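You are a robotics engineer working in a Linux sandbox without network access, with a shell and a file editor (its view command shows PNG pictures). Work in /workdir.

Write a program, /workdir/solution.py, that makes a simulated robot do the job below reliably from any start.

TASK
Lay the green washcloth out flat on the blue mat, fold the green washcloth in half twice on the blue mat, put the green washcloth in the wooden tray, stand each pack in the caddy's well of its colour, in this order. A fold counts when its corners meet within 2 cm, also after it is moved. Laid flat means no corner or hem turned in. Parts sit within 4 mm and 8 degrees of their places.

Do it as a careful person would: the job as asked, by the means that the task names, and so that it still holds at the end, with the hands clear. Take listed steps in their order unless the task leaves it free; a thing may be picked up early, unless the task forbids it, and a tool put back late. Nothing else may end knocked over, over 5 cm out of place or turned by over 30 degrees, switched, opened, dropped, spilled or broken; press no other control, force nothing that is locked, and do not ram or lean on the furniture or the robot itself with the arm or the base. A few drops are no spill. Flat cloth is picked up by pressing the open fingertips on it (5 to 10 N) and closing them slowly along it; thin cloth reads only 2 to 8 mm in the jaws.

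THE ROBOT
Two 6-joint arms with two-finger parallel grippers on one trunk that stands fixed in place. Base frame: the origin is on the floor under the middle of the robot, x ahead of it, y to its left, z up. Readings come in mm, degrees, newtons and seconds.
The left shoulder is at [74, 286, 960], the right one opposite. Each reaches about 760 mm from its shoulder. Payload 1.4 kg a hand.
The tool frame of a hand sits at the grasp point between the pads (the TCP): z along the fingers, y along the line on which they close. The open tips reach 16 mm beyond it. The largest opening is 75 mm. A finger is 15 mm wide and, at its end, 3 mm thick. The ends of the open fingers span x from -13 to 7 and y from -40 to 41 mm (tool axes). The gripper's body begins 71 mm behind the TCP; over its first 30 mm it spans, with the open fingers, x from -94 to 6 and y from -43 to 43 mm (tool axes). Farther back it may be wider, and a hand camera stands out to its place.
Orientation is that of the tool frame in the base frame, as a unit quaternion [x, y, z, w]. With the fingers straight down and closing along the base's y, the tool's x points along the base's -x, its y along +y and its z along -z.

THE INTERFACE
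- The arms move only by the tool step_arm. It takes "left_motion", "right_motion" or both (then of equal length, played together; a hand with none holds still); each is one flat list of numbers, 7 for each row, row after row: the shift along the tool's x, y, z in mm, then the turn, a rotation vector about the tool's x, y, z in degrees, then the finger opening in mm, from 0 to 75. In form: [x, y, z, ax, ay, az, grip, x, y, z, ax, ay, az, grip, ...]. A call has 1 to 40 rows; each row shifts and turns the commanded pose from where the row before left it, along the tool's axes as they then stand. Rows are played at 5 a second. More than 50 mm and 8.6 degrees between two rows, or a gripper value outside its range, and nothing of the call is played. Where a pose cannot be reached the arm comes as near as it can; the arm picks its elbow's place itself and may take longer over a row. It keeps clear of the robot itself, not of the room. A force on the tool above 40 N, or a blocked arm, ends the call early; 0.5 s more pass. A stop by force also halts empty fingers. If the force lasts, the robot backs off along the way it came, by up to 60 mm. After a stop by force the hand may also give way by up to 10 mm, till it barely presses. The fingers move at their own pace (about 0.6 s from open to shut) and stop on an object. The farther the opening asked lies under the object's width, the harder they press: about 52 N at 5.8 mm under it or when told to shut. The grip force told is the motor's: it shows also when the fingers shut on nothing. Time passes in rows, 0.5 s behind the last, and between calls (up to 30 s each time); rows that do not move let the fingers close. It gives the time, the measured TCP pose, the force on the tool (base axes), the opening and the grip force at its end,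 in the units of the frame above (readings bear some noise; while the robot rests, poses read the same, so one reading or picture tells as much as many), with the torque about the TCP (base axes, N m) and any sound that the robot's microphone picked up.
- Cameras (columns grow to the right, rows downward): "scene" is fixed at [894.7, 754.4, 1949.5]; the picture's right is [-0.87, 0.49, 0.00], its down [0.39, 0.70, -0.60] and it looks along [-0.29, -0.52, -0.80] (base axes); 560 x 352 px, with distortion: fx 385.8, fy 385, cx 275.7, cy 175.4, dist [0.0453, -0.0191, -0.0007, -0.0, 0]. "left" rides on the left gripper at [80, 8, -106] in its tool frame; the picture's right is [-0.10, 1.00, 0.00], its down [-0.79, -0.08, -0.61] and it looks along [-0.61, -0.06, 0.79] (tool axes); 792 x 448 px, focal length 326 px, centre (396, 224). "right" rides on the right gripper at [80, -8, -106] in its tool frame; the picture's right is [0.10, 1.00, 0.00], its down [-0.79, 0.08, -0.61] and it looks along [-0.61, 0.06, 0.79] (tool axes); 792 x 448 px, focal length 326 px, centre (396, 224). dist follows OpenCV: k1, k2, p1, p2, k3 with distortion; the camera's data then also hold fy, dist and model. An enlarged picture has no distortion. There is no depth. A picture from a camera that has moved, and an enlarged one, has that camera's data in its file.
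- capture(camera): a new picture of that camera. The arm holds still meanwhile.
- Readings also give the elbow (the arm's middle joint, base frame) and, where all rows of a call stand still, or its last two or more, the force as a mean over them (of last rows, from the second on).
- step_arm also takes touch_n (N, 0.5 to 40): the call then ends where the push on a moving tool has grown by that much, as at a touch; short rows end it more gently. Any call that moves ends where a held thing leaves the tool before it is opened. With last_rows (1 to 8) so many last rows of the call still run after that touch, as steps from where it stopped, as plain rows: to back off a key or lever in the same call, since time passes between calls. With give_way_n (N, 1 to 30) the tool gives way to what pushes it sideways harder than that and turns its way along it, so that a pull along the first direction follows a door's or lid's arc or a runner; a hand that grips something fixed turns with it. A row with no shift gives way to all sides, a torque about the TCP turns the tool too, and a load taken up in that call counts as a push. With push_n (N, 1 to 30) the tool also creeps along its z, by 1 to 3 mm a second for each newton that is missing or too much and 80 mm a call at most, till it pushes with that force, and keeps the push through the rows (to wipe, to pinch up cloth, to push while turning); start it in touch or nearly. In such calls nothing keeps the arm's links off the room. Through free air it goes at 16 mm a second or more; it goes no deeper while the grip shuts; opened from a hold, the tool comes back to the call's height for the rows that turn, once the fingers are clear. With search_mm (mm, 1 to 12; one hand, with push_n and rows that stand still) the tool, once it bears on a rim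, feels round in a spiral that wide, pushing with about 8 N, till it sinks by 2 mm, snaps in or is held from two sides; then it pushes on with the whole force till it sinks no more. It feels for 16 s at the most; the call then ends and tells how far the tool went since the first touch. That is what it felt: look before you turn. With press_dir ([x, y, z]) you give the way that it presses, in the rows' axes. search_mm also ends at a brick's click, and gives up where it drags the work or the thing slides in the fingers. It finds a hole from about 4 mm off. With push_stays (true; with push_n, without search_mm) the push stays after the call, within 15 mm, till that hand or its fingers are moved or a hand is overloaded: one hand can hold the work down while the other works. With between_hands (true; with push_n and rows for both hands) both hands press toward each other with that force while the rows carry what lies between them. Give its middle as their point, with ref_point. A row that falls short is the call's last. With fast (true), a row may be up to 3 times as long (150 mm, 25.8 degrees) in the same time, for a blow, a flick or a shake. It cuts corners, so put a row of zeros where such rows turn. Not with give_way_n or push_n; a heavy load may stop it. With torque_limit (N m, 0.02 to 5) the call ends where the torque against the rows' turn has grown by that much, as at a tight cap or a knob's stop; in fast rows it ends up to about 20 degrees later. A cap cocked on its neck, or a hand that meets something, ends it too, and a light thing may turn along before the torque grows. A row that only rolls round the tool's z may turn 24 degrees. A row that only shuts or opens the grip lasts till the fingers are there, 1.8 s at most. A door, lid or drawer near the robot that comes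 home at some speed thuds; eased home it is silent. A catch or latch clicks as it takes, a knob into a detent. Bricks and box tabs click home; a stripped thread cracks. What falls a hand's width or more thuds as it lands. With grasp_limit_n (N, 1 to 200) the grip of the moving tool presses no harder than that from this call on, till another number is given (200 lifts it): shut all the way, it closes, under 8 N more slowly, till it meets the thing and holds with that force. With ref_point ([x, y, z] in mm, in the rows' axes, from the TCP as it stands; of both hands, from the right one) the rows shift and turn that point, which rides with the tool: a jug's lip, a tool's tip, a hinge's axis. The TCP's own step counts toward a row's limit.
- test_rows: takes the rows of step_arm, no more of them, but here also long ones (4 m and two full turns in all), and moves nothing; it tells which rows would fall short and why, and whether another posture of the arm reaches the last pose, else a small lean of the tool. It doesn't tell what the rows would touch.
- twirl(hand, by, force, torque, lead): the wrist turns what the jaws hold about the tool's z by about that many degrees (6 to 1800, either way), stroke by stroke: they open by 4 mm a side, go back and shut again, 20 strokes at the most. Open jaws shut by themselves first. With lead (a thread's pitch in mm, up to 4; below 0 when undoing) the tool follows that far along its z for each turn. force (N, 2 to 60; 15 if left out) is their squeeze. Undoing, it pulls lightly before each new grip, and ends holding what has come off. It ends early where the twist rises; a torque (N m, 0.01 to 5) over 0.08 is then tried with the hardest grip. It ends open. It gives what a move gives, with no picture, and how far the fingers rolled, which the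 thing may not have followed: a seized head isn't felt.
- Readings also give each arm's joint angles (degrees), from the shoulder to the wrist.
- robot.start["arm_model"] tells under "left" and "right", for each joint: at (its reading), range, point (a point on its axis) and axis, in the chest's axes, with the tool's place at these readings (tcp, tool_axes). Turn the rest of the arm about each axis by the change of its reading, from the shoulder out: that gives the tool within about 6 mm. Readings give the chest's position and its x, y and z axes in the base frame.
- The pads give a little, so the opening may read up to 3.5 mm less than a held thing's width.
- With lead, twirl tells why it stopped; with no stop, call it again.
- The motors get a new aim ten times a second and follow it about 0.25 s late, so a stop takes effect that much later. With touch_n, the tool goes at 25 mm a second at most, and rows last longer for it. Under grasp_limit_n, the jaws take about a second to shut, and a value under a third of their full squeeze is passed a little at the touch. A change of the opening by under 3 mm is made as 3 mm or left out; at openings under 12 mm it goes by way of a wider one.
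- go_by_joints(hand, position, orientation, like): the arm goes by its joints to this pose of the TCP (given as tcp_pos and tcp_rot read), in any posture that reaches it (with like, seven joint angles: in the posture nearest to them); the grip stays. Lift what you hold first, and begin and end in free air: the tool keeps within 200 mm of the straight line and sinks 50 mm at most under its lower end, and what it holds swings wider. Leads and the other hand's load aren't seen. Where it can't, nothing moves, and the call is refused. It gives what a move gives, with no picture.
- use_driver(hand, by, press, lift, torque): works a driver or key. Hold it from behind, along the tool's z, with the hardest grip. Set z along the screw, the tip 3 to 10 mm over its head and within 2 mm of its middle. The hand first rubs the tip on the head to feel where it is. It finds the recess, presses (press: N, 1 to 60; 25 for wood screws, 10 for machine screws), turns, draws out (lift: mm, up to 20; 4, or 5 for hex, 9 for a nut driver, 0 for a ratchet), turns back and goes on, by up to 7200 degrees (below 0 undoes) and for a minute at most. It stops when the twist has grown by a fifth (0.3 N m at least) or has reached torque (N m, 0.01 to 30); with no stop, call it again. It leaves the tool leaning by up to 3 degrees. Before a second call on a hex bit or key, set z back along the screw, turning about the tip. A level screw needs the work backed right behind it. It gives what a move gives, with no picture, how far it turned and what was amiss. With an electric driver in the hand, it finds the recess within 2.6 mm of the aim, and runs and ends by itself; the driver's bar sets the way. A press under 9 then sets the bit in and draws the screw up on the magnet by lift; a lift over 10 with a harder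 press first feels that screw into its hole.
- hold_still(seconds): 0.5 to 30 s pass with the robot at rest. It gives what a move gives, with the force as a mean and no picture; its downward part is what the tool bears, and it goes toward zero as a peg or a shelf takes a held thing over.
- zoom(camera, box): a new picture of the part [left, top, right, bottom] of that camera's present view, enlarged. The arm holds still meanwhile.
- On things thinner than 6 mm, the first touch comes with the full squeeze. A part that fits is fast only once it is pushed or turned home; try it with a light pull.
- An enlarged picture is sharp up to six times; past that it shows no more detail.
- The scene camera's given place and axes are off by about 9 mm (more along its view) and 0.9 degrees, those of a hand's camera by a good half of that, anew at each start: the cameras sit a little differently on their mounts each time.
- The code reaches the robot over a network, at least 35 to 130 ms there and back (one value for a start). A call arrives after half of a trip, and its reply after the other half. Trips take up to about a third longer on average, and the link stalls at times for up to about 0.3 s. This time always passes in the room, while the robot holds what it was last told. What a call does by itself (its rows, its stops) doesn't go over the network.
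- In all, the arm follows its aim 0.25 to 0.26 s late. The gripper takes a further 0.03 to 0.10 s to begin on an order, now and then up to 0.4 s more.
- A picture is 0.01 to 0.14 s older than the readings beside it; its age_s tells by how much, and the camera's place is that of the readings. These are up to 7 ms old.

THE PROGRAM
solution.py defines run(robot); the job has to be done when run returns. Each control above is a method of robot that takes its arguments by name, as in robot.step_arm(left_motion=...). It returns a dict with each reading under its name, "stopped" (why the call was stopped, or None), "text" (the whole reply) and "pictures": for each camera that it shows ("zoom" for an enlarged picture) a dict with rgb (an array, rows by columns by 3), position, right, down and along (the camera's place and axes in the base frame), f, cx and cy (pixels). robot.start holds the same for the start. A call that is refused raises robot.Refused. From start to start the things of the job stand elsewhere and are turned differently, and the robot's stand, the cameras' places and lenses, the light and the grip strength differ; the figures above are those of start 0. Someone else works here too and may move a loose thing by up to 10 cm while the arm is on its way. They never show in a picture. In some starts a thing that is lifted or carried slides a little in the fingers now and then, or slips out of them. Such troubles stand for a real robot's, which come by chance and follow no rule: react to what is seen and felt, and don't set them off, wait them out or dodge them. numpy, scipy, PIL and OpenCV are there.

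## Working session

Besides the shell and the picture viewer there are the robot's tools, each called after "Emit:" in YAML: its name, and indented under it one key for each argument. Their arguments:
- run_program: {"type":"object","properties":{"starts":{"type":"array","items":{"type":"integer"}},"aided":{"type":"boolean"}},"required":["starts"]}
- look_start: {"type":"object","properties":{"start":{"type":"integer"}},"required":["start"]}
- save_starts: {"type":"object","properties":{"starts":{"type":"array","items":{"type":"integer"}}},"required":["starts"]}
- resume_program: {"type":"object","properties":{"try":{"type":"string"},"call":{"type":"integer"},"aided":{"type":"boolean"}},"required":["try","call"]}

Start 0 reads:
clock: 0.0
left_tcp_pos: [265.4, 58.7, 1004.8]
left_tcp_rot: [0.003, 1.0, -0.004, -0.002]
left_force: [0.6, 0.7, -0.6]
left_torque: [0.0, -0.02, -0.02]
left_gripper_width: 75.1
left_finger_force: 0.0
left_joint angles: [43.8, 16.7, 0.0, 79.8, 83.3, 89.5, 43.6]
left_elbow: [128.9, 234.1, 1213.0]
right_tcp_pos: [236.0, -496.3, 963.1]
right_tcp_rot: [0.003, 1.0, -0.005, 0.0]
right_force: [0.2, 0.2, 0.1]
right_torque: [-0.01, -0.02, 0.01]
right_gripper_width: 75.1
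right_finger_force: 0.0
right_joint angles: [-41.5, 4.8, 0.0, 103.5, 71.4, 90.4, -41.3]
right_elbow: [91.0, -328.0, 1223.0]
chest position: [0.1, -0.1, 960.1]
chest axes: [[1.0, -0.0004, 0.0], [0.0004, 1.0, 0.0], [0.0, 0.0, 1.0]]
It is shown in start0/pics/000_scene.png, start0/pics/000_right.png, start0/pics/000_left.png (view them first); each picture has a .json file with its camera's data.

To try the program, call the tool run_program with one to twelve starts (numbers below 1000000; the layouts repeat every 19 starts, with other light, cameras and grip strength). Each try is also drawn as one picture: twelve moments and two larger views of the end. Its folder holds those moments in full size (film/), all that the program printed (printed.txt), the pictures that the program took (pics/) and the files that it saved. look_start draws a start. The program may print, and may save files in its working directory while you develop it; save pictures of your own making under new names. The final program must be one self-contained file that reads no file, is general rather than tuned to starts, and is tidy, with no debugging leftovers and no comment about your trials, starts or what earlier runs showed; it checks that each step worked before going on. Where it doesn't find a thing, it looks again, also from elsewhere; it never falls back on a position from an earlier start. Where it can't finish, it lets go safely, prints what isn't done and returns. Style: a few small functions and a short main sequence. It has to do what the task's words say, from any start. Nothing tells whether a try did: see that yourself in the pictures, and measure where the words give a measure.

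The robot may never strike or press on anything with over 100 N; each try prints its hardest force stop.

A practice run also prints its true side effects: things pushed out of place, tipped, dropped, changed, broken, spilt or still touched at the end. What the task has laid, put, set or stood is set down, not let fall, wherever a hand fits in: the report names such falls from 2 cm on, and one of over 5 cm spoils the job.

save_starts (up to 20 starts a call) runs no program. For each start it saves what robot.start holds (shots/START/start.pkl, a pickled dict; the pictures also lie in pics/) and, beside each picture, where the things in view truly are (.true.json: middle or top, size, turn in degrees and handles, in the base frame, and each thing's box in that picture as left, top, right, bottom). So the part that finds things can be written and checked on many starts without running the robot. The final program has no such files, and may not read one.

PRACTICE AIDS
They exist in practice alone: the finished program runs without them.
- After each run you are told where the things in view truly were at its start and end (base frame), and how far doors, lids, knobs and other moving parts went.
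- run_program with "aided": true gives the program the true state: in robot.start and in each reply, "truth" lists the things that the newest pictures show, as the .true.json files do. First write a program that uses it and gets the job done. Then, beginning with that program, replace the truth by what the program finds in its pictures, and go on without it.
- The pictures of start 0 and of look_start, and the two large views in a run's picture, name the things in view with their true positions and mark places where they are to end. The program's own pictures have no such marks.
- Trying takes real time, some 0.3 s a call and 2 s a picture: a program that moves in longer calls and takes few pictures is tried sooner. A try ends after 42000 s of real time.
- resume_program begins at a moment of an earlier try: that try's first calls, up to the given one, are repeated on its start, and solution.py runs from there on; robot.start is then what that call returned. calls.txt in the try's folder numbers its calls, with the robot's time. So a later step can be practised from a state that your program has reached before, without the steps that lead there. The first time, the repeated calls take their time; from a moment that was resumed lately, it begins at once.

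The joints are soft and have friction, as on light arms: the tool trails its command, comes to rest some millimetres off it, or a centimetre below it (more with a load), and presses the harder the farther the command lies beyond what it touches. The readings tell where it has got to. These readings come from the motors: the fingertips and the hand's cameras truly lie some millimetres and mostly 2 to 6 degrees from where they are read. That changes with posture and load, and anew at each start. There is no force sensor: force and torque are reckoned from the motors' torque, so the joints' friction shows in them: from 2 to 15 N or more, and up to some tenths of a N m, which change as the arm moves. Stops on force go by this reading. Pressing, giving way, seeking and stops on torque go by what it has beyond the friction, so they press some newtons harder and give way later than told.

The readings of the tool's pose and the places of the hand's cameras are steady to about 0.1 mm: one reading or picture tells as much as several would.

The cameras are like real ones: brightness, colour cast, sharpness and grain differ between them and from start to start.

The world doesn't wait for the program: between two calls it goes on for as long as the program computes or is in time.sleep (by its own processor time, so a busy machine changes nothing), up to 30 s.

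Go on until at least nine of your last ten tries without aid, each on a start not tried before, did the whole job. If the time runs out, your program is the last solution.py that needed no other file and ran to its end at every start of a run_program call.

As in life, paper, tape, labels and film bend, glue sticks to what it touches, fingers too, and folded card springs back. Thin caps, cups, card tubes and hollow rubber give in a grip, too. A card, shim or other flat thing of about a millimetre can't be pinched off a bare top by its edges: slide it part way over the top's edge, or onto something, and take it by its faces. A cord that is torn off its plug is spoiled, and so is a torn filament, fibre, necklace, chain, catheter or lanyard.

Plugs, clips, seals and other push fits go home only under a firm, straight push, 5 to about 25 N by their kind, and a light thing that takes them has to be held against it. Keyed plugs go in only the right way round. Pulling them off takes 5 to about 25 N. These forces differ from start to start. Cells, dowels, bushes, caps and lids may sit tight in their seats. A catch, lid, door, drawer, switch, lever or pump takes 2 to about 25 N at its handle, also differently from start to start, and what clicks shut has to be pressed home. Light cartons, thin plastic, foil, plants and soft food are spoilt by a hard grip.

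```bash
cd /workdir; ls -laR . | head -50; cat start0/pics/*.json; nproc; free -g; python3 -c "import cv2, scipy, numpy; print(cv2.__version__, scipy.__version__, numpy.__version__)"
```

```text
.:
total 16
drwxr-xr-x  4 agent agent 4096 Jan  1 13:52 .
drwxr-xr-x 22 root  root  4096 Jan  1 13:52 ..
drwxr-xr-x  2 agent agent 4096 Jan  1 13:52 pics
drwxr-xr-x  3 agent agent 4096 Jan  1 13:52 start0

./pics:
total 8
drwxr-xr-x 2 agent agent 4096 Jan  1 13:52 .
drwxr-xr-x 4 agent agent 4096 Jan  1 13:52 ..

./start0:
total 12
drwxr-xr-x 3 agent agent 4096 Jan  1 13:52 .
drwxr-xr-x 4 agent agent 4096 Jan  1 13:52 ..
drwxr-xr-x 2 agent agent 4096 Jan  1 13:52 pics

./start0/pics:
total 1172
drwxr-xr-x 2 agent agent   4096 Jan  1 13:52 .
drwxr-xr-x 3 agent agent   4096 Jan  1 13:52 ..
-rw-r--r-- 1 agent agent    196 Jan  1  1970 000_left.json
-rw-r--r-- 1 agent agent 428673 Jan  1  1970 000_left.png
-rw-r--r-- 1 agent agent    198 Jan  1  1970 000_right.json
-rw-r--r-- 1 agent agent 480673 Jan  1  1970 000_right.png
-rw-r--r-- 1 agent agent    270 Jan  1  1970 000_scene.json
-rw-r--r-- 1 agent agent 265317 Jan  1  1970 000_scene.png
{"position": [186.9, 68.7, 1111.2], "right": [0.1011, 0.9948, -0.0101], "down": [0.7876, -0.0738, 0.6117], "along": [0.6078, -0.0698, -0.791], "f": 326.2, "cx": 396.0, "cy": 224.0, "age_s": 0.108}{"position": [156.8, -502.4, 1069.6], "right": [-0.0942, 0.9955, -0.0101], "down": [0.7865, 0.0806, 0.6123], "along": [0.6104, 0.0497, -0.7906], "f": 326.2, "cx": 396.0, "cy": 224.0, "age_s": 0.107}{"position": [894.7, 754.4, 1949.5], "right": [-0.8715, 0.4904, 0.0], "down": [0.3923, 0.6972, -0.5999], "along": [-0.2942, -0.5229, -0.8], "f": 385.8, "cx": 275.7, "cy": 175.4, "fy": 385.0, "dist": [0.0453, -0.0191, -0.0007, -0.0, 0], "model": "radial", "age_s":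 0.088}2
               total        used        free      shared  buff/cache   available
Mem:               3           0           3           0           0           3
Swap:              0           0           0
4.12.0 1.16.1 2.3.5
```

View /workdir/start0/pics/000_scene.png

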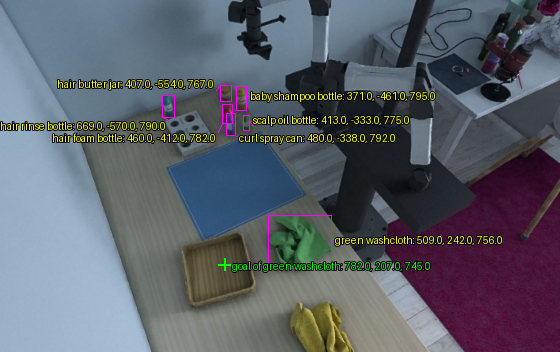

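View /workdir/start0/pics/000_right.png

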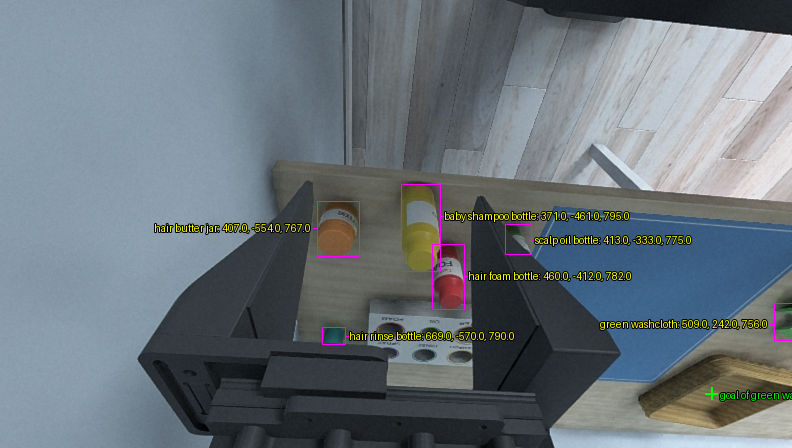

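View /workdir/start0/pics/000_left.png

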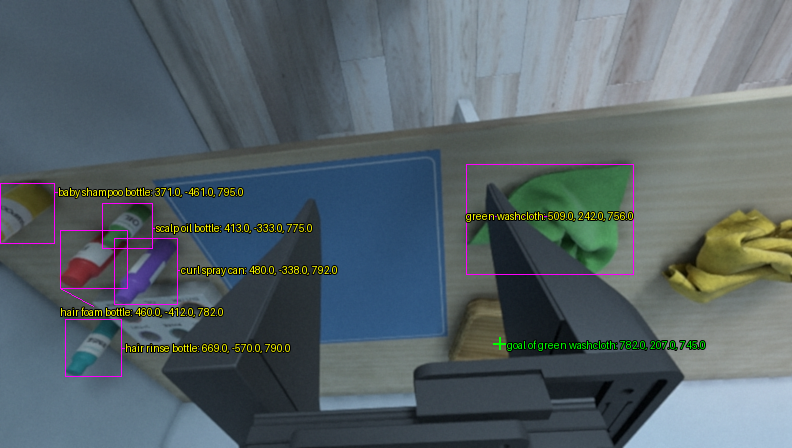

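Emit:
save_starts:
  starts: [0,1,2,3,4,5,6,7,8,9,10,11,12,13,14,15,16,17,18]

```text
shots/0: start.pkl, pics/000_scene.true.json, pics/000_right.true.json, pics/000_left.true.json
shots/1: start.pkl, pics/000_scene.true.json, pics/000_right.true.json, pics/000_left.true.json
shots/2: start.pkl, pics/000_scene.true.json, pics/000_right.true.json, pics/000_left.true.json
shots/3: start.pkl, pics/000_scene.true.json, pics/000_right.true.json, pics/000_left.true.json
shots/4: start.pkl, pics/000_scene.true.json, pics/000_right.true.json, pics/000_left.true.json
shots/5: start.pkl, pics/000_scene.true.json, pics/000_right.true.json, pics/000_left.true.json
shots/6: start.pkl, pics/000_scene.true.json, pics/000_right.true.json, pics/000_left.true.json
shots/7: start.pkl, pics/000_scene.true.json, pics/000_right.true.json, pics/000_left.true.json
shots/8: start.pkl, pics/000_scene.true.json, pics/000_right.true.json, pics/000_left.true.json
shots/9: start.pkl, pics/000_scene.true.json, pics/000_right.true.json, pics/000_left.true.json
shots/10: start.pkl, pics/000_scene.true.json, pics/000_right.true.json, pics/000_left.true.json
shots/11: start.pkl, pics/000_scene.true.json, pics/000_right.true.json, pics/000_left.true.json
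shots/12: start.pkl, pics/000_scene.true.json, pics/000_right.true.json, pics/000_left.true.json
shots/13: start.pkl, pics/000_scene.true.json, pics/000_right.true.json, pics/000_left.true.json
shots/14: start.pkl, pics/000_scene.true.json, pics/000_right.true.json, pics/000_left.true.json
shots/15: start.pkl, pics/000_scene.true.json, pics/000_right.true.json, pics/000_left.true.json
shots/16: start.pkl, pics/000_scene.true.json, pics/000_right.true.json, pics/000_left.true.json
shots/17: start.pkl, pics/000_scene.true.json, pics/000_right.true.json, pics/000_left.true.json
shots/18: start.pkl, pics/000_scene.true.json, pics/000_right.true.json, pics/000_left.true.json
```

```bash
cd /workdir; ls shots/0 shots/0/pics; cat shots/0/pics/000_scene.true.json; echo; python3 -c "
import pickle
s=pickle.load(open('shots/0/start.pkl','rb'))
for k,v in s.items():
    if k=='pictures':
        for c,p in v.items(): print(c,{a:(b if a!='rgb' else b.shape) for a,b in p.items()})
    else: print(k,':',v)
"
```

```text
shots/0:
pics
start.pkl

shots/0/pics:
000_left.json
000_left.png
000_left.true.json
000_right.json
000_right.png
000_right.true.json
000_scene.json
000_scene.png
000_scene.true.json
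{"time_s": 0.0, "things": [{"name": "green washcloth", "centre": [509.0, 242.0, 756.0], "corners": [[458.0, 159.0, 759.0], [576.0, 175.0, 744.0], [573.0, 319.0, 772.0], [416.0, 325.0, 744.0]], "top_z": 786.0, "own_corners": [[581.0, 235.0, 762.0], [576.0, 175.0, 744.0], [522.0, 122.0, 750.0], [416.0, 325.0, 744.0]], "lies_open": 0.42, "box": [268, 215, 331, 268]}, {"name": "blue mat", "top": [578.0, -100.0, 741.0], "size": [376.0, 416.0], "yaw": -90.0}, {"name": "towel basket", "top": [782.0, 207.0, 745.0], "size": [195.0, 195.0], "yaw": -103.0}, {"name": "baby shampoo bottle", "centre": [371.0, -461.0, 795.0], "size": [40.0, 40.0, 110.0], "yaw": 174.0, "tilt": 0, "foot_top_z": [740.0, 850.0], "box": [236, 86, 246, 110]}, {"name": "hair rinse bottle", "centre": [669.0, -570.0, 790.0], "size": [35.0, 35.0, 100.0], "yaw": -144.0, "tilt": 0, "foot_top_z": [740.0, 840.0], "box": [162, 95, 174, 117]}, {"name": "curl spray can", "centre": [480.0, -338.0, 792.0], "size": [31.0, 31.0, 105.0], "yaw": 32.0, "tilt": 0, "foot_top_z": [740.0, 845.0], "box": [226, 113, 235, 135]}, {"name": "hair butter jar", "centre": [407.0, -554.0, 767.0], "size": [45.0, 45.0, 55.0], "yaw": -141.0, "tilt": 0, "foot_top_z": [740.0, 795.0], "box": [220, 85, 231, 101]}, {"name": "scalp oil bottle", "centre": [413.0, -333.0, 775.0], "size": [26.0, 26.0, 70.0], "yaw": -147.0, "tilt": 0, "foot_top_z": [740.0, 810.0], "box": [243, 115, 249, 130]}, {"name": "hair foam bottle", "centre": [460.0, -412.0, 782.0], "size": [38.0, 38.0, 85.0], "yaw": -41.0, "tilt": 0, "foot_top_z": [740.0, 825.0], "box": [222, 104, 232, 123]}]}
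stopped : None
text : clock: 0.0
left_tcp_pos: [265.4, 58.7, 1004.8]
left_tcp_rot: [0.003, 1.0, -0.004, -0.002]
left_force: [0.6, 0.7, -0.6]
left_torque: [0.0, -0.02, -0.02]
left_gripper_width: 75.1
left_finger_force: 0.0
left_joint angles: [43.8, 16.7, 0.0, 79.8, 83.3, 89.5, 43.6]
left_elbow: [128.9, 234.1, 1213.0]
right_tcp_pos: [236.0, -496.3, 963.1]
right_tcp_rot: [0.003, 1.0, -0.005, 0.0]
right_force: [0.2, 0.2, 0.1]
right_torque: [-0.01, -0.02, 0.01]
right_gripper_width: 75.1
right_finger_force: 0.0
right_joint angles: [-41.5, 4.8, 0.0, 103.5, 71.4, 90.4, -41.3]
right_elbow: [91.0, -328.0, 1223.0]
chest position: [0.1, -0.1, 960.1]
chest axes: [[1.0, -0.0004, 0.0], [0.0004, 1.0, 0.0], [0.0, 0.0, 1.0]]
clock : 0.0
left_tcp_pos : [265.4, 58.7, 1004.8]
left_tcp_rot : [0.003, 1.0, -0.004, -0.002]
left_force : [0.6, 0.7, -0.6]
left_torque : [0.0, -0.02, -0.02]
left_gripper_width : 75.1
left_finger_force : 0.0
left_joint angles : [43.8, 16.7, 0.0, 79.8, 83.3, 89.5, 43.6]
left_elbow : [128.9, 234.1, 1213.0]
right_tcp_pos : [236.0, -496.3, 963.1]
right_tcp_rot : [0.003, 1.0, -0.005, 0.0]
right_force : [0.2, 0.2, 0.1]
right_torque : [-0.01, -0.02, 0.01]
right_gripper_width : 75.1
right_finger_force : 0.0
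right_joint angles : [-41.5, 4.8, 0.0, 103.5, 71.4, 90.4, -41.3]
right_elbow : [91.0, -328.0, 1223.0]
chest position : [0.1, -0.1, 960.1]
chest axes : [[1.0, -0.0004, 0.0], [0.0004, 1.0, 0.0], [0.0, 0.0, 1.0]]
scene {'position': array([ 894.7,  754.4, 1949.5]), 'right': array([-0.8715,  0.4904,  0.    ]), 'down': array([ 0.3923,  0.6972, -0.5999]), 'along': array([-0.2942, -0.5229, -0.8   ]), 'f': 385.8, 'cx': 275.7, 'cy': 175.4, 'fy': 385.0, 'dist': array([ 0.0453, -0.0191, -0.0007, -0.    ,  0.    ]), 'model': 'radial', 'age_s': 0.088, 'rgb': (352, 560, 3)}
right {'position': array([ 156.8, -502.4, 1069.6]), 'right': array([-0.0942,  0.9955, -0.0101]), 'down': array([0.7865, 0.0806, 0.6123]), 'along': array([ 0.6104,  0.0497, -0.7906]), 'f': 326.2, 'cx': 396.0, 'cy': 224.0, 'age_s': 0.107, 'rgb': (448, 792, 3)}
left {'position': array([ 186.9,   68.7, 1111.2]), 'right': array([ 0.1011,  0.9948, -0.0101]), 'down': array([ 0.7876, -0.0738,  0.6117]), 'along': array([ 0.6078, -0.0698, -0.791 ]), 'f': 326.2, 'cx': 396.0, 'cy': 224.0, 'age_s': 0.108, 'rgb': (448, 792, 3)}
arm_model : {'left': {'at': [43.82, 16.67, 0.0, 79.8, 83.26, 89.5, 43.57], 'range': [[-148.0, 173.0], [-88.0, 118.0], [0.0, 0.0], [2.0, 175.0], [-88.0, 88.0], [2.0, 178.0], [-118.0, 118.0]], 'point': [[60.0, 300.0, -40.9], [74.4, 286.1, 0.0], [74.4, 286.1, 0.0], [129.1, 233.7, 252.9], [309.6, 60.4, 284.9], [338.3, 32.9, 211.1], [309.8, 59.9, 175.6]], 'axis': [[0.0, 0.0, -1.0], [0.6924, 0.7215, 0.0], [0.0, 0.0, 0.0], [0.6924, 0.7215, 0.0], [0.6924, 0.7215, 0.0], [0.7215, -0.6924, 0.0046], [0.0028, 0.0095, 1.0]], 'slides': [False, False, False, False, False, False, False], 'tcp': [265.4, 58.8, 44.7], 'tool_axes': [[-1.0, 0.0044, 0.0027], [0.0043, 0.9999, -0.0095], [-0.0028, -0.0095, -1.0]]}, 'right': {'at':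 [-41.49, 4.75, 0.0, 103.49, 71.36, 90.39, -41.27], 'range': [[-148.0, 173.0], [-88.0, 118.0], [0.0, 0.0], [2.0, 175.0], [-88.0, 88.0], [2.0, 178.0], [-118.0, 118.0]], 'point': [[60.0, -300.0, -40.9], [75.0, -313.2, 0.0], [75.0, -313.2, 0.0], [91.4, -327.7, 263.1], [279.7, -494.3, 243.4], [309.7, -520.9, 169.6], [280.1, -495.0, 134.1]], 'axis': [[0.0, 0.0, 1.0], [0.6626, 0.749, 0.0], [0.0, 0.0, 0.0], [0.6626, 0.749, 0.0], [0.6626, 0.749, 0.0], [-0.749, 0.6625, -0.0068], [0.0006, -0.0097, -1.0]], 'slides': [False, False, False, False, False, False, False], 'tcp': [236.2, -496.1, 3.0], 'tool_axes': [[-1.0, 0.004, -0.0006], [0.004, 0.9999, -0.0097], [0.0006, -0.0097, -1.0]]}}
```

```bash
cd /workdir; mkdir -p dev; cat > dev/mont.py <<'E'
import sys, cv2, numpy as np
def mont(files, cols, out, scale=1.0, labels=None):
    ims=[cv2.imread(f) if isinstance(f,str) else f for f in files]
    ims=[cv2.resize(i,None,fx=scale,fy=scale,interpolation=cv2.INTER_AREA if scale<1 else cv2.INTER_CUBIC) for i in ims]
    h=max(i.shape[0] for i in ims); w=max(i.shape[1] for i in ims)
    rows=(len(ims)+cols-1)//cols
    o=np.zeros((rows*h,cols*w,3),np.uint8)
    for k,i in enumerate(ims):
        r,c=divmod(k,cols); o[r*h:r*h+i.shape[0],c*w:c*w+i.shape[1]]=i
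        l=labels[k] if labels else (files[k] if isinstance(files[k],str) else str(k))
        cv2.putText(o,str(l)[-38:],(c*w+3,r*h+14),0,0.45,(0,255,255),1)
    cv2.imwrite(out,o)
if __name__=='__main__':
    mont(sys.argv[4:],int(sys.argv[2]),sys.argv[1],float(sys.argv[3]))
E
python3 dev/mont.py dev/m1.png 3 1 $(for i in 1 2 3 4 5 6 7 8 9; do echo shots/$i/pics/000_scene.png; done); python3 dev/mont.py dev/m2.png 3 1 $(for i in 10 11 12 13 14 15 16 17 18; do echo shots/$i/pics/000_scene.png; done)
```

```text
(no output)
```

View /workdir/dev/m1.png

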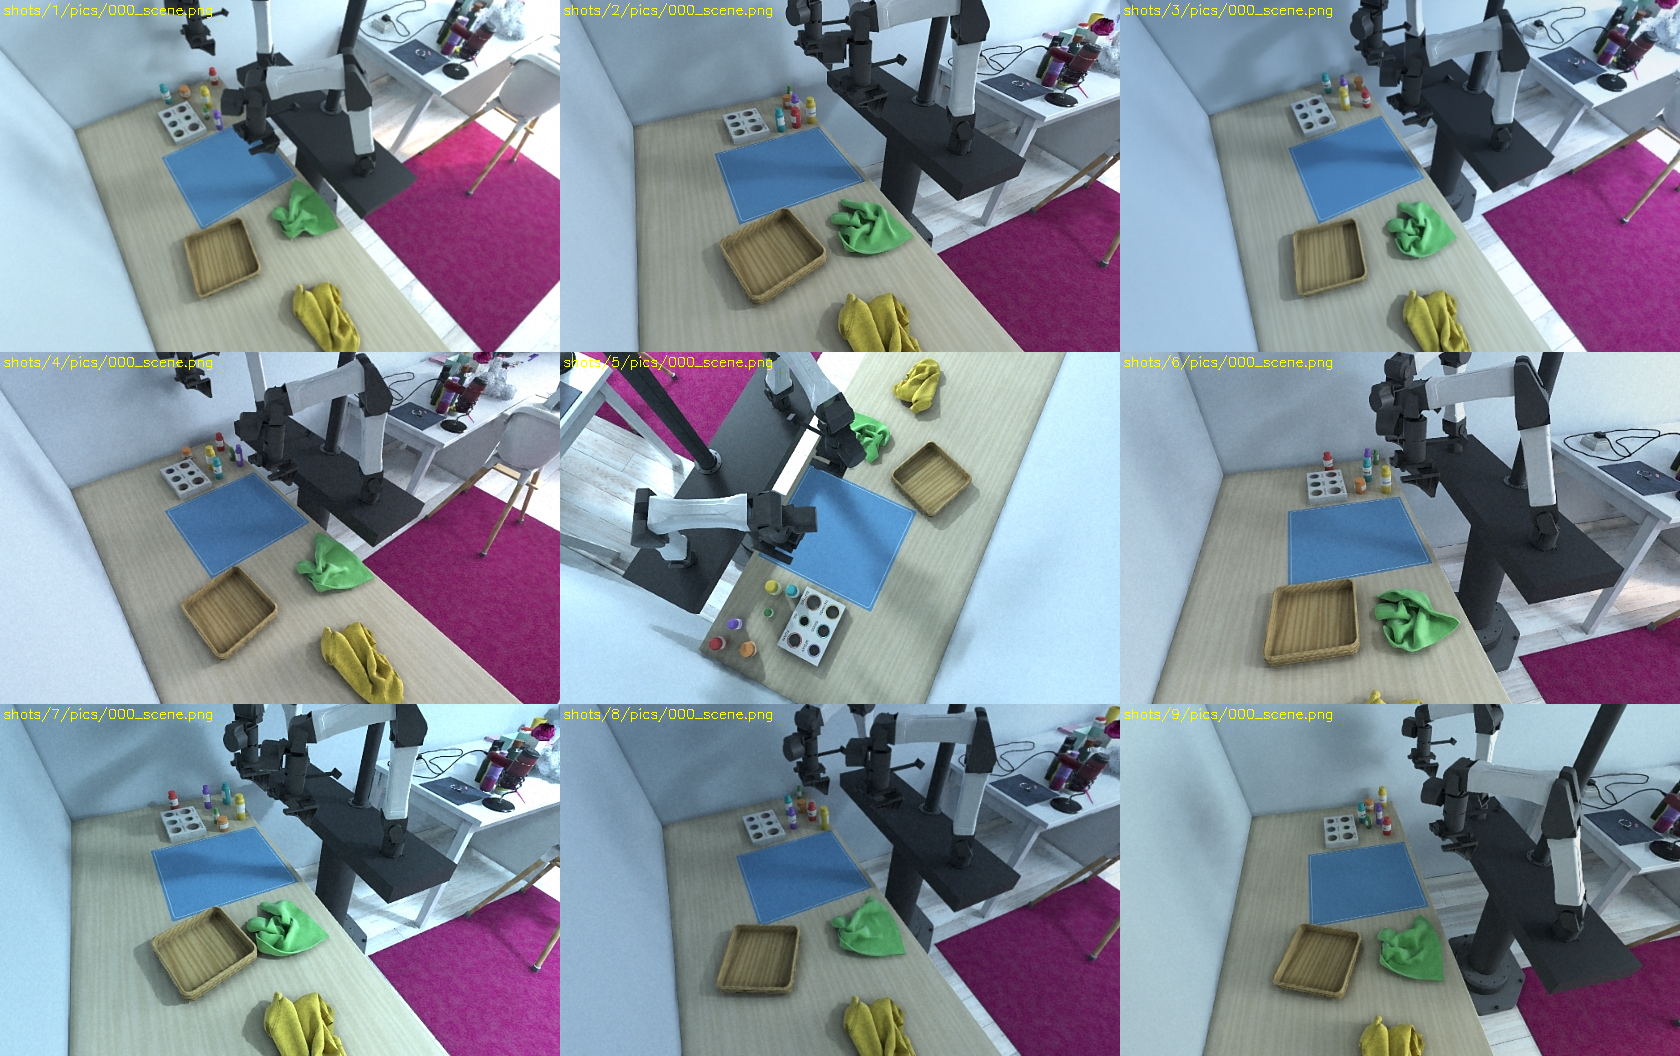

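View /workdir/dev/m2.png

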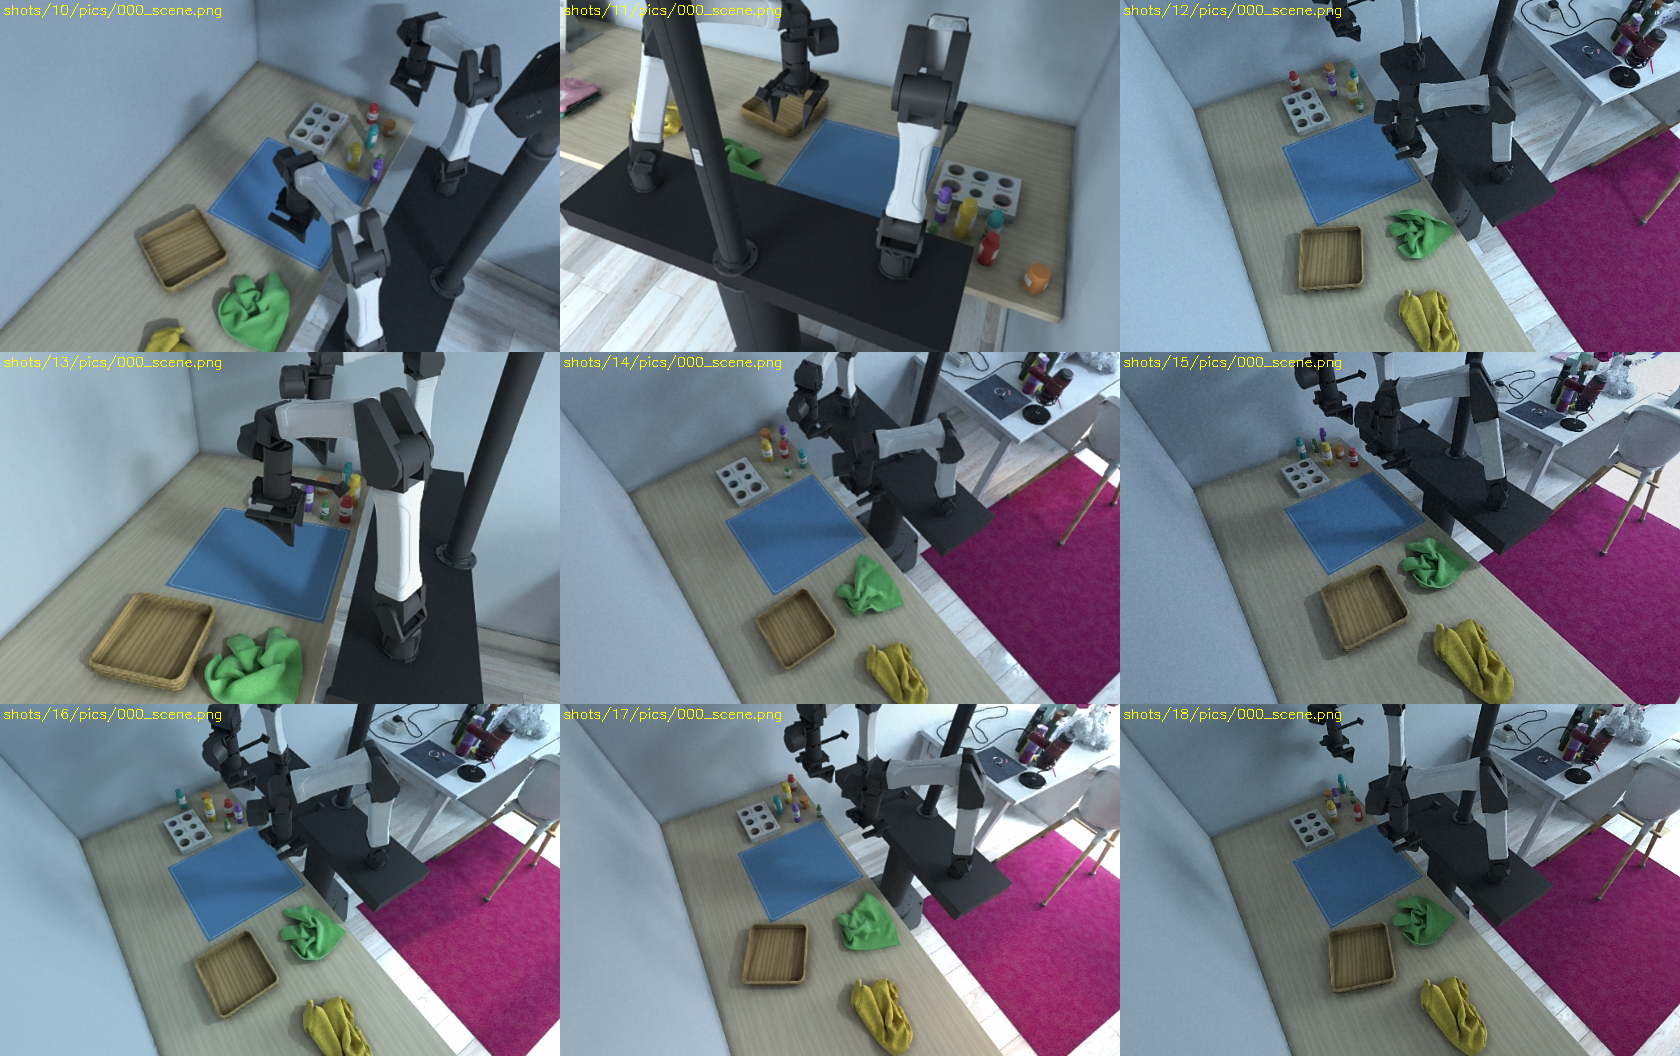

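```bash
cd /workdir; python3 -c "
import json,pickle
for i in range(19):
    T={}
    for c in ('scene','left','right'):
        for t in json.load(open(f'shots/{i}/pics/000_{c}.true.json'))['things']: T[t['name']]=t
    s=pickle.load(open(f'shots/{i}/start.pkl','rb'))
    print('==',i,s['chest position'],s['pictures']['scene']['position'],s['left_tcp_pos'],s['right_tcp_pos'])
    for n,t in T.items():
        if 'cloth' in n: print('  ',n,t['centre'],t['top_z'],t['lies_open'],t['own_corners'])
        elif 'top' in t: print('  ',n,t['top'],t['size'],t['yaw'])
        else: print('  ',n,[int(x) for x in t['centre']],[int(x) for x in t['size']], t['tilt'], end=';')
    print()
"
```

```text
== 0 [0.1, -0.1, 960.1] [ 894.7  754.4 1949.5] [265.4, 58.7, 1004.8] [236.0, -496.3, 963.1]
   green washcloth [509.0, 242.0, 756.0] 786.0 0.42 [[581.0, 235.0, 762.0], [576.0, 175.0, 744.0], [522.0, 122.0, 750.0], [416.0, 325.0, 744.0]]
   blue mat [578.0, -100.0, 741.0] [376.0, 416.0] -90.0
   towel basket [782.0, 207.0, 745.0] [195.0, 195.0] -103.0
   baby shampoo bottle [371, -461, 795] [40, 40, 110] 0;   hair rinse bottle [669, -570, 790] [35, 35, 100] 0;   curl spray can [480, -338, 792] [31, 31, 105] 0;   hair butter jar [407, -554, 767] [45, 45, 55] 0;   scalp oil bottle [413, -333, 775] [26, 26, 70] 0;   hair foam bottle [460, -412, 782] [38, 38, 85] 0;
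== 1 [-0.0, 0.0, 960.0] [ 631.9  586.  1691.9] [321.8, 91.5, 964.5] [247.8, -480.8, 963.0]
   green washcloth [315.0, 285.0, 755.0] 789.0 0.51 [[396.0, 279.0, 746.0], [376.0, 213.0, 746.0], [237.0, 152.0, 743.0], [226.0, 402.0, 743.0]]
   blue mat [428.0, -50.0, 741.0] [376.0, 416.0] -90.0
   towel basket [619.0, 265.0, 745.0] [195.0, 195.0] -101.0
   baby shampoo bottle [342, -408, 795] [40, 40, 110] 0;   hair rinse bottle [486, -530, 790] [35, 35, 100] 0;   curl spray can [360, -256, 792] [31, 31, 105] 0;   hair butter jar [401, -521, 767] [45, 45, 55] 0;   scalp oil bottle [380, -339, 775] [26, 26, 70] 0;   hair foam bottle [241, -537, 782] [38, 38, 85] 0;   white hair wash caddy [488, -360, 755] [200, 140, 30] 0;   wooden tray [619, 265, 760] [205, 205, 40] 0;
== 2 [-0.1, -0.1, 959.8] [ 746.5  845.6 1442.6] [297.3, 154.7, 992.3] [293.5, -158.2, 1017.2]
   green washcloth [422.0, 358.0, 755.0] 785.0 0.46 [[505.0, 358.0, 766.0], [487.0, 278.0, 743.0], [434.0, 238.0, 747.0], [320.0, 450.0, 744.0]]
   blue mat [528.0, 0.0, 741.0] [376.0, 416.0] -90.0
   towel basket [683.0, 336.0, 745.0] [195.0, 195.0] -78.0
   baby shampoo bottle [330, -239, 795] [40, 40, 110] 0;   hair rinse bottle [466, -233, 790] [35, 35, 100] 0;   curl spray can [370, -309, 792] [31, 31, 105] 0;   hair butter jar [373, -406, 767] [45, 45, 55] 0;   scalp oil bottle [338, -469, 775] [26, 26, 70] 0;   hair foam bottle [399, -234, 782] [38, 38, 85] 0;   white hair wash caddy [588, -310, 755] [200, 140, 30] 0;
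== 3 [-0.1, -0.0, 960.0] [ 706.9  754.9 1657.9] [302.0, 141.0, 964.7] [305.4, -126.6, 1002.8]
   green washcloth [453.0, 415.0, 755.0] 788.0 0.46 [[533.0, 416.0, 765.0], [523.0, 341.0, 743.0], [454.0, 293.0, 743.0], [347.0, 500.0, 744.0]]
   blue mat [528.0, 50.0, 741.0] [376.0, 416.0] -90.0
   towel basket [742.0, 369.0, 745.0] [195.0, 195.0] -102.0
   baby shampoo bottle [441, -255, 795] [40, 40, 110] 0;   hair rinse bottle [472, -399, 790] [35, 35, 100] 0;   curl spray can [412, -330, 792] [31, 31, 105] 0;   hair butter jar [332, -356, 767] [45, 45, 55] 0;   scalp oil bottle [394, -392, 775] [26, 26, 70] 0;   hair foam bottle [351, -229, 782] [38, 38, 85] 0;   white hair wash caddy [588, -260, 755] [200, 140, 30] 0;
== 4 [-0.1, 0.0, 960.2] [ 767.9  718.7 1559.8] [307.3, 129.7, 964.4] [265.1, -457.9, 1021.4]
   green washcloth [311.0, 382.0, 754.0] 789.0 0.53 [[390.0, 372.0, 749.0], [376.0, 309.0, 745.0], [231.0, 248.0, 743.0], [214.0, 500.0, 743.0]]
   blue mat [428.0, 0.0, 741.0] [376.0, 416.0] -90.0
   towel basket [646.0, 323.0, 745.0] [195.0, 195.0] -84.0
   baby shampoo bottle [354, -324, 795] [40, 40, 110] 0;   hair rinse bottle [363, -250, 790] [35, 35, 100] 0;   curl spray can [242, -270, 792] [31, 31, 105] 0;   hair butter jar [413, -450, 767] [45, 45, 55] 0;   scalp oil bottle [248, -325, 775] [26, 26, 70] 0;   hair foam bottle [249, -433, 782] [38, 38, 85] 0;   white hair wash caddy [488, -310, 755] [200, 140, 30] 0;   wooden tray [646, 323, 760] [205, 205, 40] 0;
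== 5 [-0.0, -0.1, 959.8] [ 554.9 -267.3 1952.9] [303.0, 138.3, 964.6] [300.7, -142.9, 1016.3]
   green washcloth [347.0, 355.0, 755.0] 787.0 0.46 [[431.0, 358.0, 761.0], [414.0, 282.0, 744.0], [351.0, 233.0, 745.0], [243.0, 442.0, 744.0]]
   blue mat [428.0, 0.0, 741.0] [376.0, 416.0] -90.0
   towel basket [630.0, 315.0, 745.0] [195.0, 195.0] -112.0
   baby shampoo bottle [328, -262, 795] [40, 40, 110] 0;   hair rinse bottle [387, -245, 790] [35, 35, 100] 0;   curl spray can [277, -410, 792] [31, 31, 105] 0;   hair butter jar [345, -460, 767] [45, 45, 55] 0;   scalp oil bottle [348, -337, 775] [26, 26, 70] 0;   hair foam bottle [256, -484, 782] [38, 38, 85] 0;   white hair wash caddy [488, -310, 755] [200, 140, 30] 0;   wooden tray [630, 315, 760] [205, 205, 40] 0;
== 6 [-0.1, 0.0, 960.0] [ 608.6  850.1 1435.6] [318.8, 103.7, 964.7] [299.0, -146.4, 964.6]
   green washcloth [443.0, 364.0, 758.0] 794.0 0.36 [[514.0, 386.0, 766.0], [520.0, 307.0, 743.0], [511.0, 275.0, 747.0], [333.0, 421.0, 763.0]]
   blue mat [528.0, 0.0, 741.0] [376.0, 416.0] -90.0
   towel basket [672.0, 320.0, 745.0] [195.0, 195.0] -95.0
   baby shampoo bottle [361, -239, 795] [40, 40, 110] 0;   hair rinse bottle [416, -341, 790] [35, 35, 100] 0;   curl spray can [398, -420, 792] [31, 31, 105] 0;   hair butter jar [459, -262, 767] [45, 45, 55] 0;   scalp oil bottle [352, -480, 775] [26, 26, 70] 0;   hair foam bottle [563, -464, 782] [38, 38, 85] 0;   white hair wash caddy [588, -310, 755] [200, 140, 30] 0;
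== 7 [0.1, 0.0, 960.0] [ 734.6  852.8 1440.2] [298.2, 150.2, 964.1] [313.0, -114.0, 964.7]
   green washcloth [468.0, 354.0, 755.0] 788.0 0.45 [[539.0, 348.0, 761.0], [537.0, 283.0, 745.0], [476.0, 233.0, 745.0], [353.0, 431.0, 745.0]]
   blue mat [528.0, 0.0, 741.0] [376.0, 416.0] -90.0
   towel basket [681.0, 336.0, 745.0] [195.0, 195.0] -76.0
   baby shampoo bottle [350, -275, 795] [40, 40, 110] 0;   hair rinse bottle [361, -427, 790] [35, 35, 100] 0;   curl spray can [450, -422, 792] [31, 31, 105] 0;   hair butter jar [446, -221, 767] [45, 45, 55] 0;   scalp oil bottle [453, -281, 775] [26, 26, 70] 0;   hair foam bottle [588, -463, 782] [38, 38, 85] 0;   white hair wash caddy [588, -310, 755] [200, 140, 30] 0;
== 8 [0.0, 0.0, 959.9] [ 734.7  807.6 1558.9] [247.4, 118.5, 1025.4] [350.0, -180.2, 964.9]
   green washcloth [438.0, 342.0, 754.0] 788.0 0.52 [[512.0, 321.0, 749.0], [491.0, 260.0, 745.0], [349.0, 223.0, 743.0], [360.0, 471.0, 744.0]]
   blue mat [528.0, 0.0, 741.0] [376.0, 416.0] -90.0
   towel basket [759.0, 311.0, 745.0] [195.0, 195.0] -116.0
   baby shampoo bottle [339, -211, 795] [40, 40, 110] 0;   hair rinse bottle [446, -381, 790] [35, 35, 100] 0;   curl spray can [464, -273, 792] [31, 31, 105] 0;   hair butter jar [383, -380, 767] [45, 45, 55] 0;   scalp oil bottle [356, -489, 775] [26, 26, 70] 0;   hair foam bottle [363, -299, 782] [38, 38, 85] 0;   white hair wash caddy [588, -310, 755] [200, 140, 30] 0;
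== 9 [-0.1, 0.1, 960.0] [ 621.9  659.3 1573. ] [273.5, 21.5, 993.7] [205.8, -518.8, 963.9]
   green washcloth [489.0, 192.0, 754.0] 785.0 0.52 [[566.0, 170.0, 747.0], [550.0, 104.0, 743.0], [408.0, 71.0, 743.0], [411.0, 319.0, 744.0]]
   blue mat [578.0, -150.0, 741.0] [376.0, 416.0] -90.0
   towel basket [755.0, 177.0, 745.0] [195.0, 195.0] -114.0
   baby shampoo bottle [409, -637, 795] [40, 40, 110] 0;   hair rinse bottle [527, -533, 790] [35, 35, 100] 0;   curl spray can [450, -504, 792] [31, 31, 105] 0;   hair butter jar [479, -626, 767] [45, 45, 55] 0;   scalp oil bottle [505, -476, 775] [26, 26, 70] 0;   hair foam bottle [430, -416, 782] [38, 38, 85] 0;
== 10 [0.1, -0.0, 959.9] [  62.1  694.5 2031. ] [317.8, 100.2, 965.1] [235.7, -496.5, 996.2]
   green washcloth [384.0, 284.0, 755.0] 788.0 0.48 [[459.0, 289.0, 771.0], [459.0, 212.0, 743.0], [385.0, 157.0, 743.0], [272.0, 369.0, 744.0]]
   blue mat [478.0, -100.0, 741.0] [376.0, 416.0] -90.0
   towel basket [657.0, 241.0, 745.0] [195.0, 195.0] -116.0
   baby shampoo bottle [362, -326, 795] [40, 40, 110] 0;   hair rinse bottle [347, -442, 790] [35, 35, 100] 0;   curl spray can [272, -307, 792] [31, 31, 105] 0;   hair butter jar [315, -528, 767] [45, 45, 55] 0;   scalp oil bottle [284, -359, 775] [26, 26, 70] 0;   hair foam bottle [391, -552, 782] [38, 38, 85] 0;   white hair wash caddy [538, -410, 755] [200, 140, 30] 0;   wooden tray [657, 241, 760] [205, 205, 40] 0;
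== 11 [0.1, -0.0, 959.9] [-451.4 -387.4 1580.8] [272.8, 31.2, 965.5] [317.5, -274.1, 963.8]
   green washcloth [273.0, 245.0, 755.0] 788.0 0.46 [[352.0, 245.0, 765.0], [342.0, 172.0, 744.0], [268.0, 121.0, 743.0], [169.0, 332.0, 744.0]]
   blue mat [378.0, -100.0, 741.0] [376.0, 416.0] -90.0
   towel basket [571.0, 219.0, 745.0] [195.0, 195.0] -102.0
   baby shampoo bottle [293, -402, 795] [40, 40, 110] 0;   hair rinse bottle [292, -465, 790] [35, 35, 100] 0;   curl spray can [318, -345, 792] [31, 31, 105] 0;   hair butter jar [207, -574, 767] [45, 45, 55] 0;   scalp oil bottle [235, -340, 775] [26, 26, 70] 0;   hair foam bottle [235, -467, 782] [38, 38, 85] 0;   white hair wash caddy [438, -410, 755] [200, 140, 30] 0;   wooden tray [571, 219, 760] [205, 205, 40] 0;
== 12 [-0.1, 0.1, 960.0] [ 716.   768.7 2032.3] [306.9, 125.8, 964.2] [248.5, -482.7, 963.0]
   green washcloth [384.0, 308.0, 757.0] 790.0 0.4 [[472.0, 336.0, 752.0], [465.0, 249.0, 743.0], [446.0, 216.0, 756.0], [267.0, 372.0, 749.0]]
   blue mat [478.0, -50.0, 741.0] [376.0, 416.0] -90.0
   towel basket [685.0, 274.0, 745.0] [195.0, 195.0] -113.0
   baby shampoo bottle [338, -337, 795] [40, 40, 110] 0;   hair rinse bottle [298, -413, 790] [35, 35, 100] 0;   curl spray can [398, -412, 792] [31, 31, 105] 0;   hair butter jar [367, -525, 767] [45, 45, 55] 0;   scalp oil bottle [333, -276, 775] [26, 26, 70] 0;   hair foam bottle [527, -518, 782] [38, 38, 85] 0;   white hair wash caddy [538, -360, 755] [200, 140, 30] 0;
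== 13 [0.1, -0.1, 959.9] [ 126.2  835.5 1495.2] [302.1, 143.8, 964.3] [297.0, -147.1, 1011.9]
   green washcloth [326.0, 354.0, 756.0] 790.0 0.45 [[406.0, 354.0, 767.0], [395.0, 279.0, 743.0], [315.0, 233.0, 744.0], [230.0, 444.0, 744.0]]
   blue mat [428.0, 0.0, 741.0] [376.0, 416.0] -90.0
   towel basket [557.0, 354.0, 745.0] [195.0, 195.0] -86.0
   baby shampoo bottle [239, -327, 795] [40, 40, 110] 0;   hair rinse bottle [276, -425, 790] [35, 35, 100] 0;   curl spray can [371, -257, 792] [31, 31, 105] 0;   hair butter jar [349, -376, 767] [45, 45, 55] 0;   scalp oil bottle [309, -226, 775] [26, 26, 70] 0;   hair foam bottle [245, -236, 782] [38, 38, 85] 0;   white hair wash caddy [488, -310, 755] [200, 140, 30] 0;   wooden tray [557, 354, 760] [205, 205, 40] 0;
== 14 [-0.0, 0.0, 960.0] [ 851.8  692.  2064.3] [298.3, 152.3, 1006.1] [292.9, -158.8, 1021.3]
   green washcloth [460.0, 364.0, 755.0] 790.0 0.51 [[539.0, 356.0, 746.0], [523.0, 292.0, 745.0], [381.0, 232.0, 743.0], [373.0, 481.0, 743.0]]
   blue mat [528.0, 0.0, 741.0] [376.0, 416.0] -90.0
   towel basket [735.0, 336.0, 745.0] [195.0, 195.0] -90.0
   baby shampoo bottle [432, -367, 795] [40, 40, 110] 0;   hair rinse bottle [328, -250, 790] [35, 35, 100] 0;   curl spray can [328, -404, 792] [31, 31, 105] 0;   hair butter jar [384, -467, 767] [45, 45, 55] 0;   scalp oil bottle [412, -236, 775] [26, 26, 70] 0;   hair foam bottle [364, -343, 782] [38, 38, 85] 0;   white hair wash caddy [588, -310, 755] [200, 140, 30] 0;
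== 15 [0.0, -0.0, 959.9] [ 754.   685.7 1555.8] [272.1, 33.4, 965.1] [303.6, -251.4, 1021.6]
   green washcloth [342.0, 305.0, 755.0] 789.0 0.46 [[420.0, 310.0, 766.0], [415.0, 238.0, 744.0], [352.0, 184.0, 743.0], [230.0, 383.0, 744.0]]
   blue mat [428.0, -50.0, 741.0] [376.0, 416.0] -90.0
   towel basket [599.0, 305.0, 745.0] [195.0, 195.0] -98.0
   baby shampoo bottle [353, -402, 795] [40, 40, 110] 0;   hair rinse bottle [426, -523, 790] [35, 35, 100] 0;   curl spray can [305, -529, 792] [31, 31, 105] 0;   hair butter jar [285, -424, 767] [45, 45, 55] 0;   scalp oil bottle [356, -527, 775] [26, 26, 70] 0;   hair foam bottle [263, -329, 782] [38, 38, 85] 0;   white hair wash caddy [488, -360, 755] [200, 140, 30] 0;
== 16 [0.0, 0.2, 960.0] [ 681.9  614.9 1698.8] [302.5, 138.1, 964.4] [300.4, -144.2, 1022.9]
   green washcloth [380.0, 353.0, 755.0] 786.0 0.46 [[462.0, 366.0, 768.0], [461.0, 292.0, 743.0], [399.0, 230.0, 744.0], [268.0, 425.0, 744.0]]
   blue mat [478.0, 0.0, 741.0] [376.0, 416.0] -90.0
   towel basket [656.0, 335.0, 745.0] [195.0, 195.0] -91.0
   baby shampoo bottle [414, -330, 795] [40, 40, 110] 0;   hair rinse bottle [488, -473, 790] [35, 35, 100] 0;   curl spray can [316, -247, 792] [31, 31, 105] 0;   hair butter jar [385, -432, 767] [45, 45, 55] 0;   scalp oil bottle [385, -230, 775] [26, 26, 70] 0;   hair foam bottle [333, -312, 782] [38, 38, 85] 0;   white hair wash caddy [538, -310, 755] [200, 140, 30] 0;
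== 17 [-0.1, -0.1, 960.0] [ 718.7  565.9 1718.6] [267.5, 50.7, 964.6] [311.2, -241.2, 1024.1]
   green washcloth [439.0, 270.0, 754.0] 787.0 0.54 [[523.0, 257.0, 750.0], [484.0, 188.0, 744.0], [343.0, 147.0, 743.0], [364.0, 400.0, 743.0]]
   blue mat [528.0, -100.0, 741.0] [376.0, 416.0] -90.0
   towel basket [761.0, 214.0, 745.0] [195.0, 195.0] -120.0
   baby shampoo bottle [407, -476, 795] [40, 40, 110] 0;   hair rinse bottle [475, -429, 790] [35, 35, 100] 0;   curl spray can [423, -338, 792] [31, 31, 105] 0;   hair butter jar [352, -406, 767] [45, 45, 55] 0;   scalp oil bottle [318, -312, 775] [26, 26, 70] 0;   hair foam bottle [349, -549, 782] [38, 38, 85] 0;   white hair wash caddy [588, -410, 755] [200, 140, 30] 0;
== 18 [-0.1, 0.1, 960.0] [ 662.6  589.4 1668.8] [268.5, 56.2, 964.7] [212.7, -515.7, 963.5]
   green washcloth [349.0, 243.0, 754.0] 785.0 0.47 [[433.0, 261.0, 766.0], [428.0, 175.0, 743.0], [377.0, 130.0, 743.0], [231.0, 311.0, 744.0]]
   blue mat [428.0, -100.0, 741.0] [376.0, 416.0] -90.0
   towel basket [598.0, 247.0, 745.0] [195.0, 195.0] -113.0
   baby shampoo bottle [372, -420, 795] [40, 40, 110] 0;   hair rinse bottle [237, -586, 790] [35, 35, 100] 0;   curl spray can [313, -499, 792] [31, 31, 105] 0;   hair butter jar [329, -562, 767] [45, 45, 55] 0;   scalp oil bottle [235, -483, 775] [26, 26, 70] 0;   hair foam bottle [271, -359, 782] [38, 38, 85] 0;   white hair wash caddy [488, -410, 755] [200, 140, 30] 0;   wooden tray [598, 247, 760] [205, 205, 40] 0;
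```

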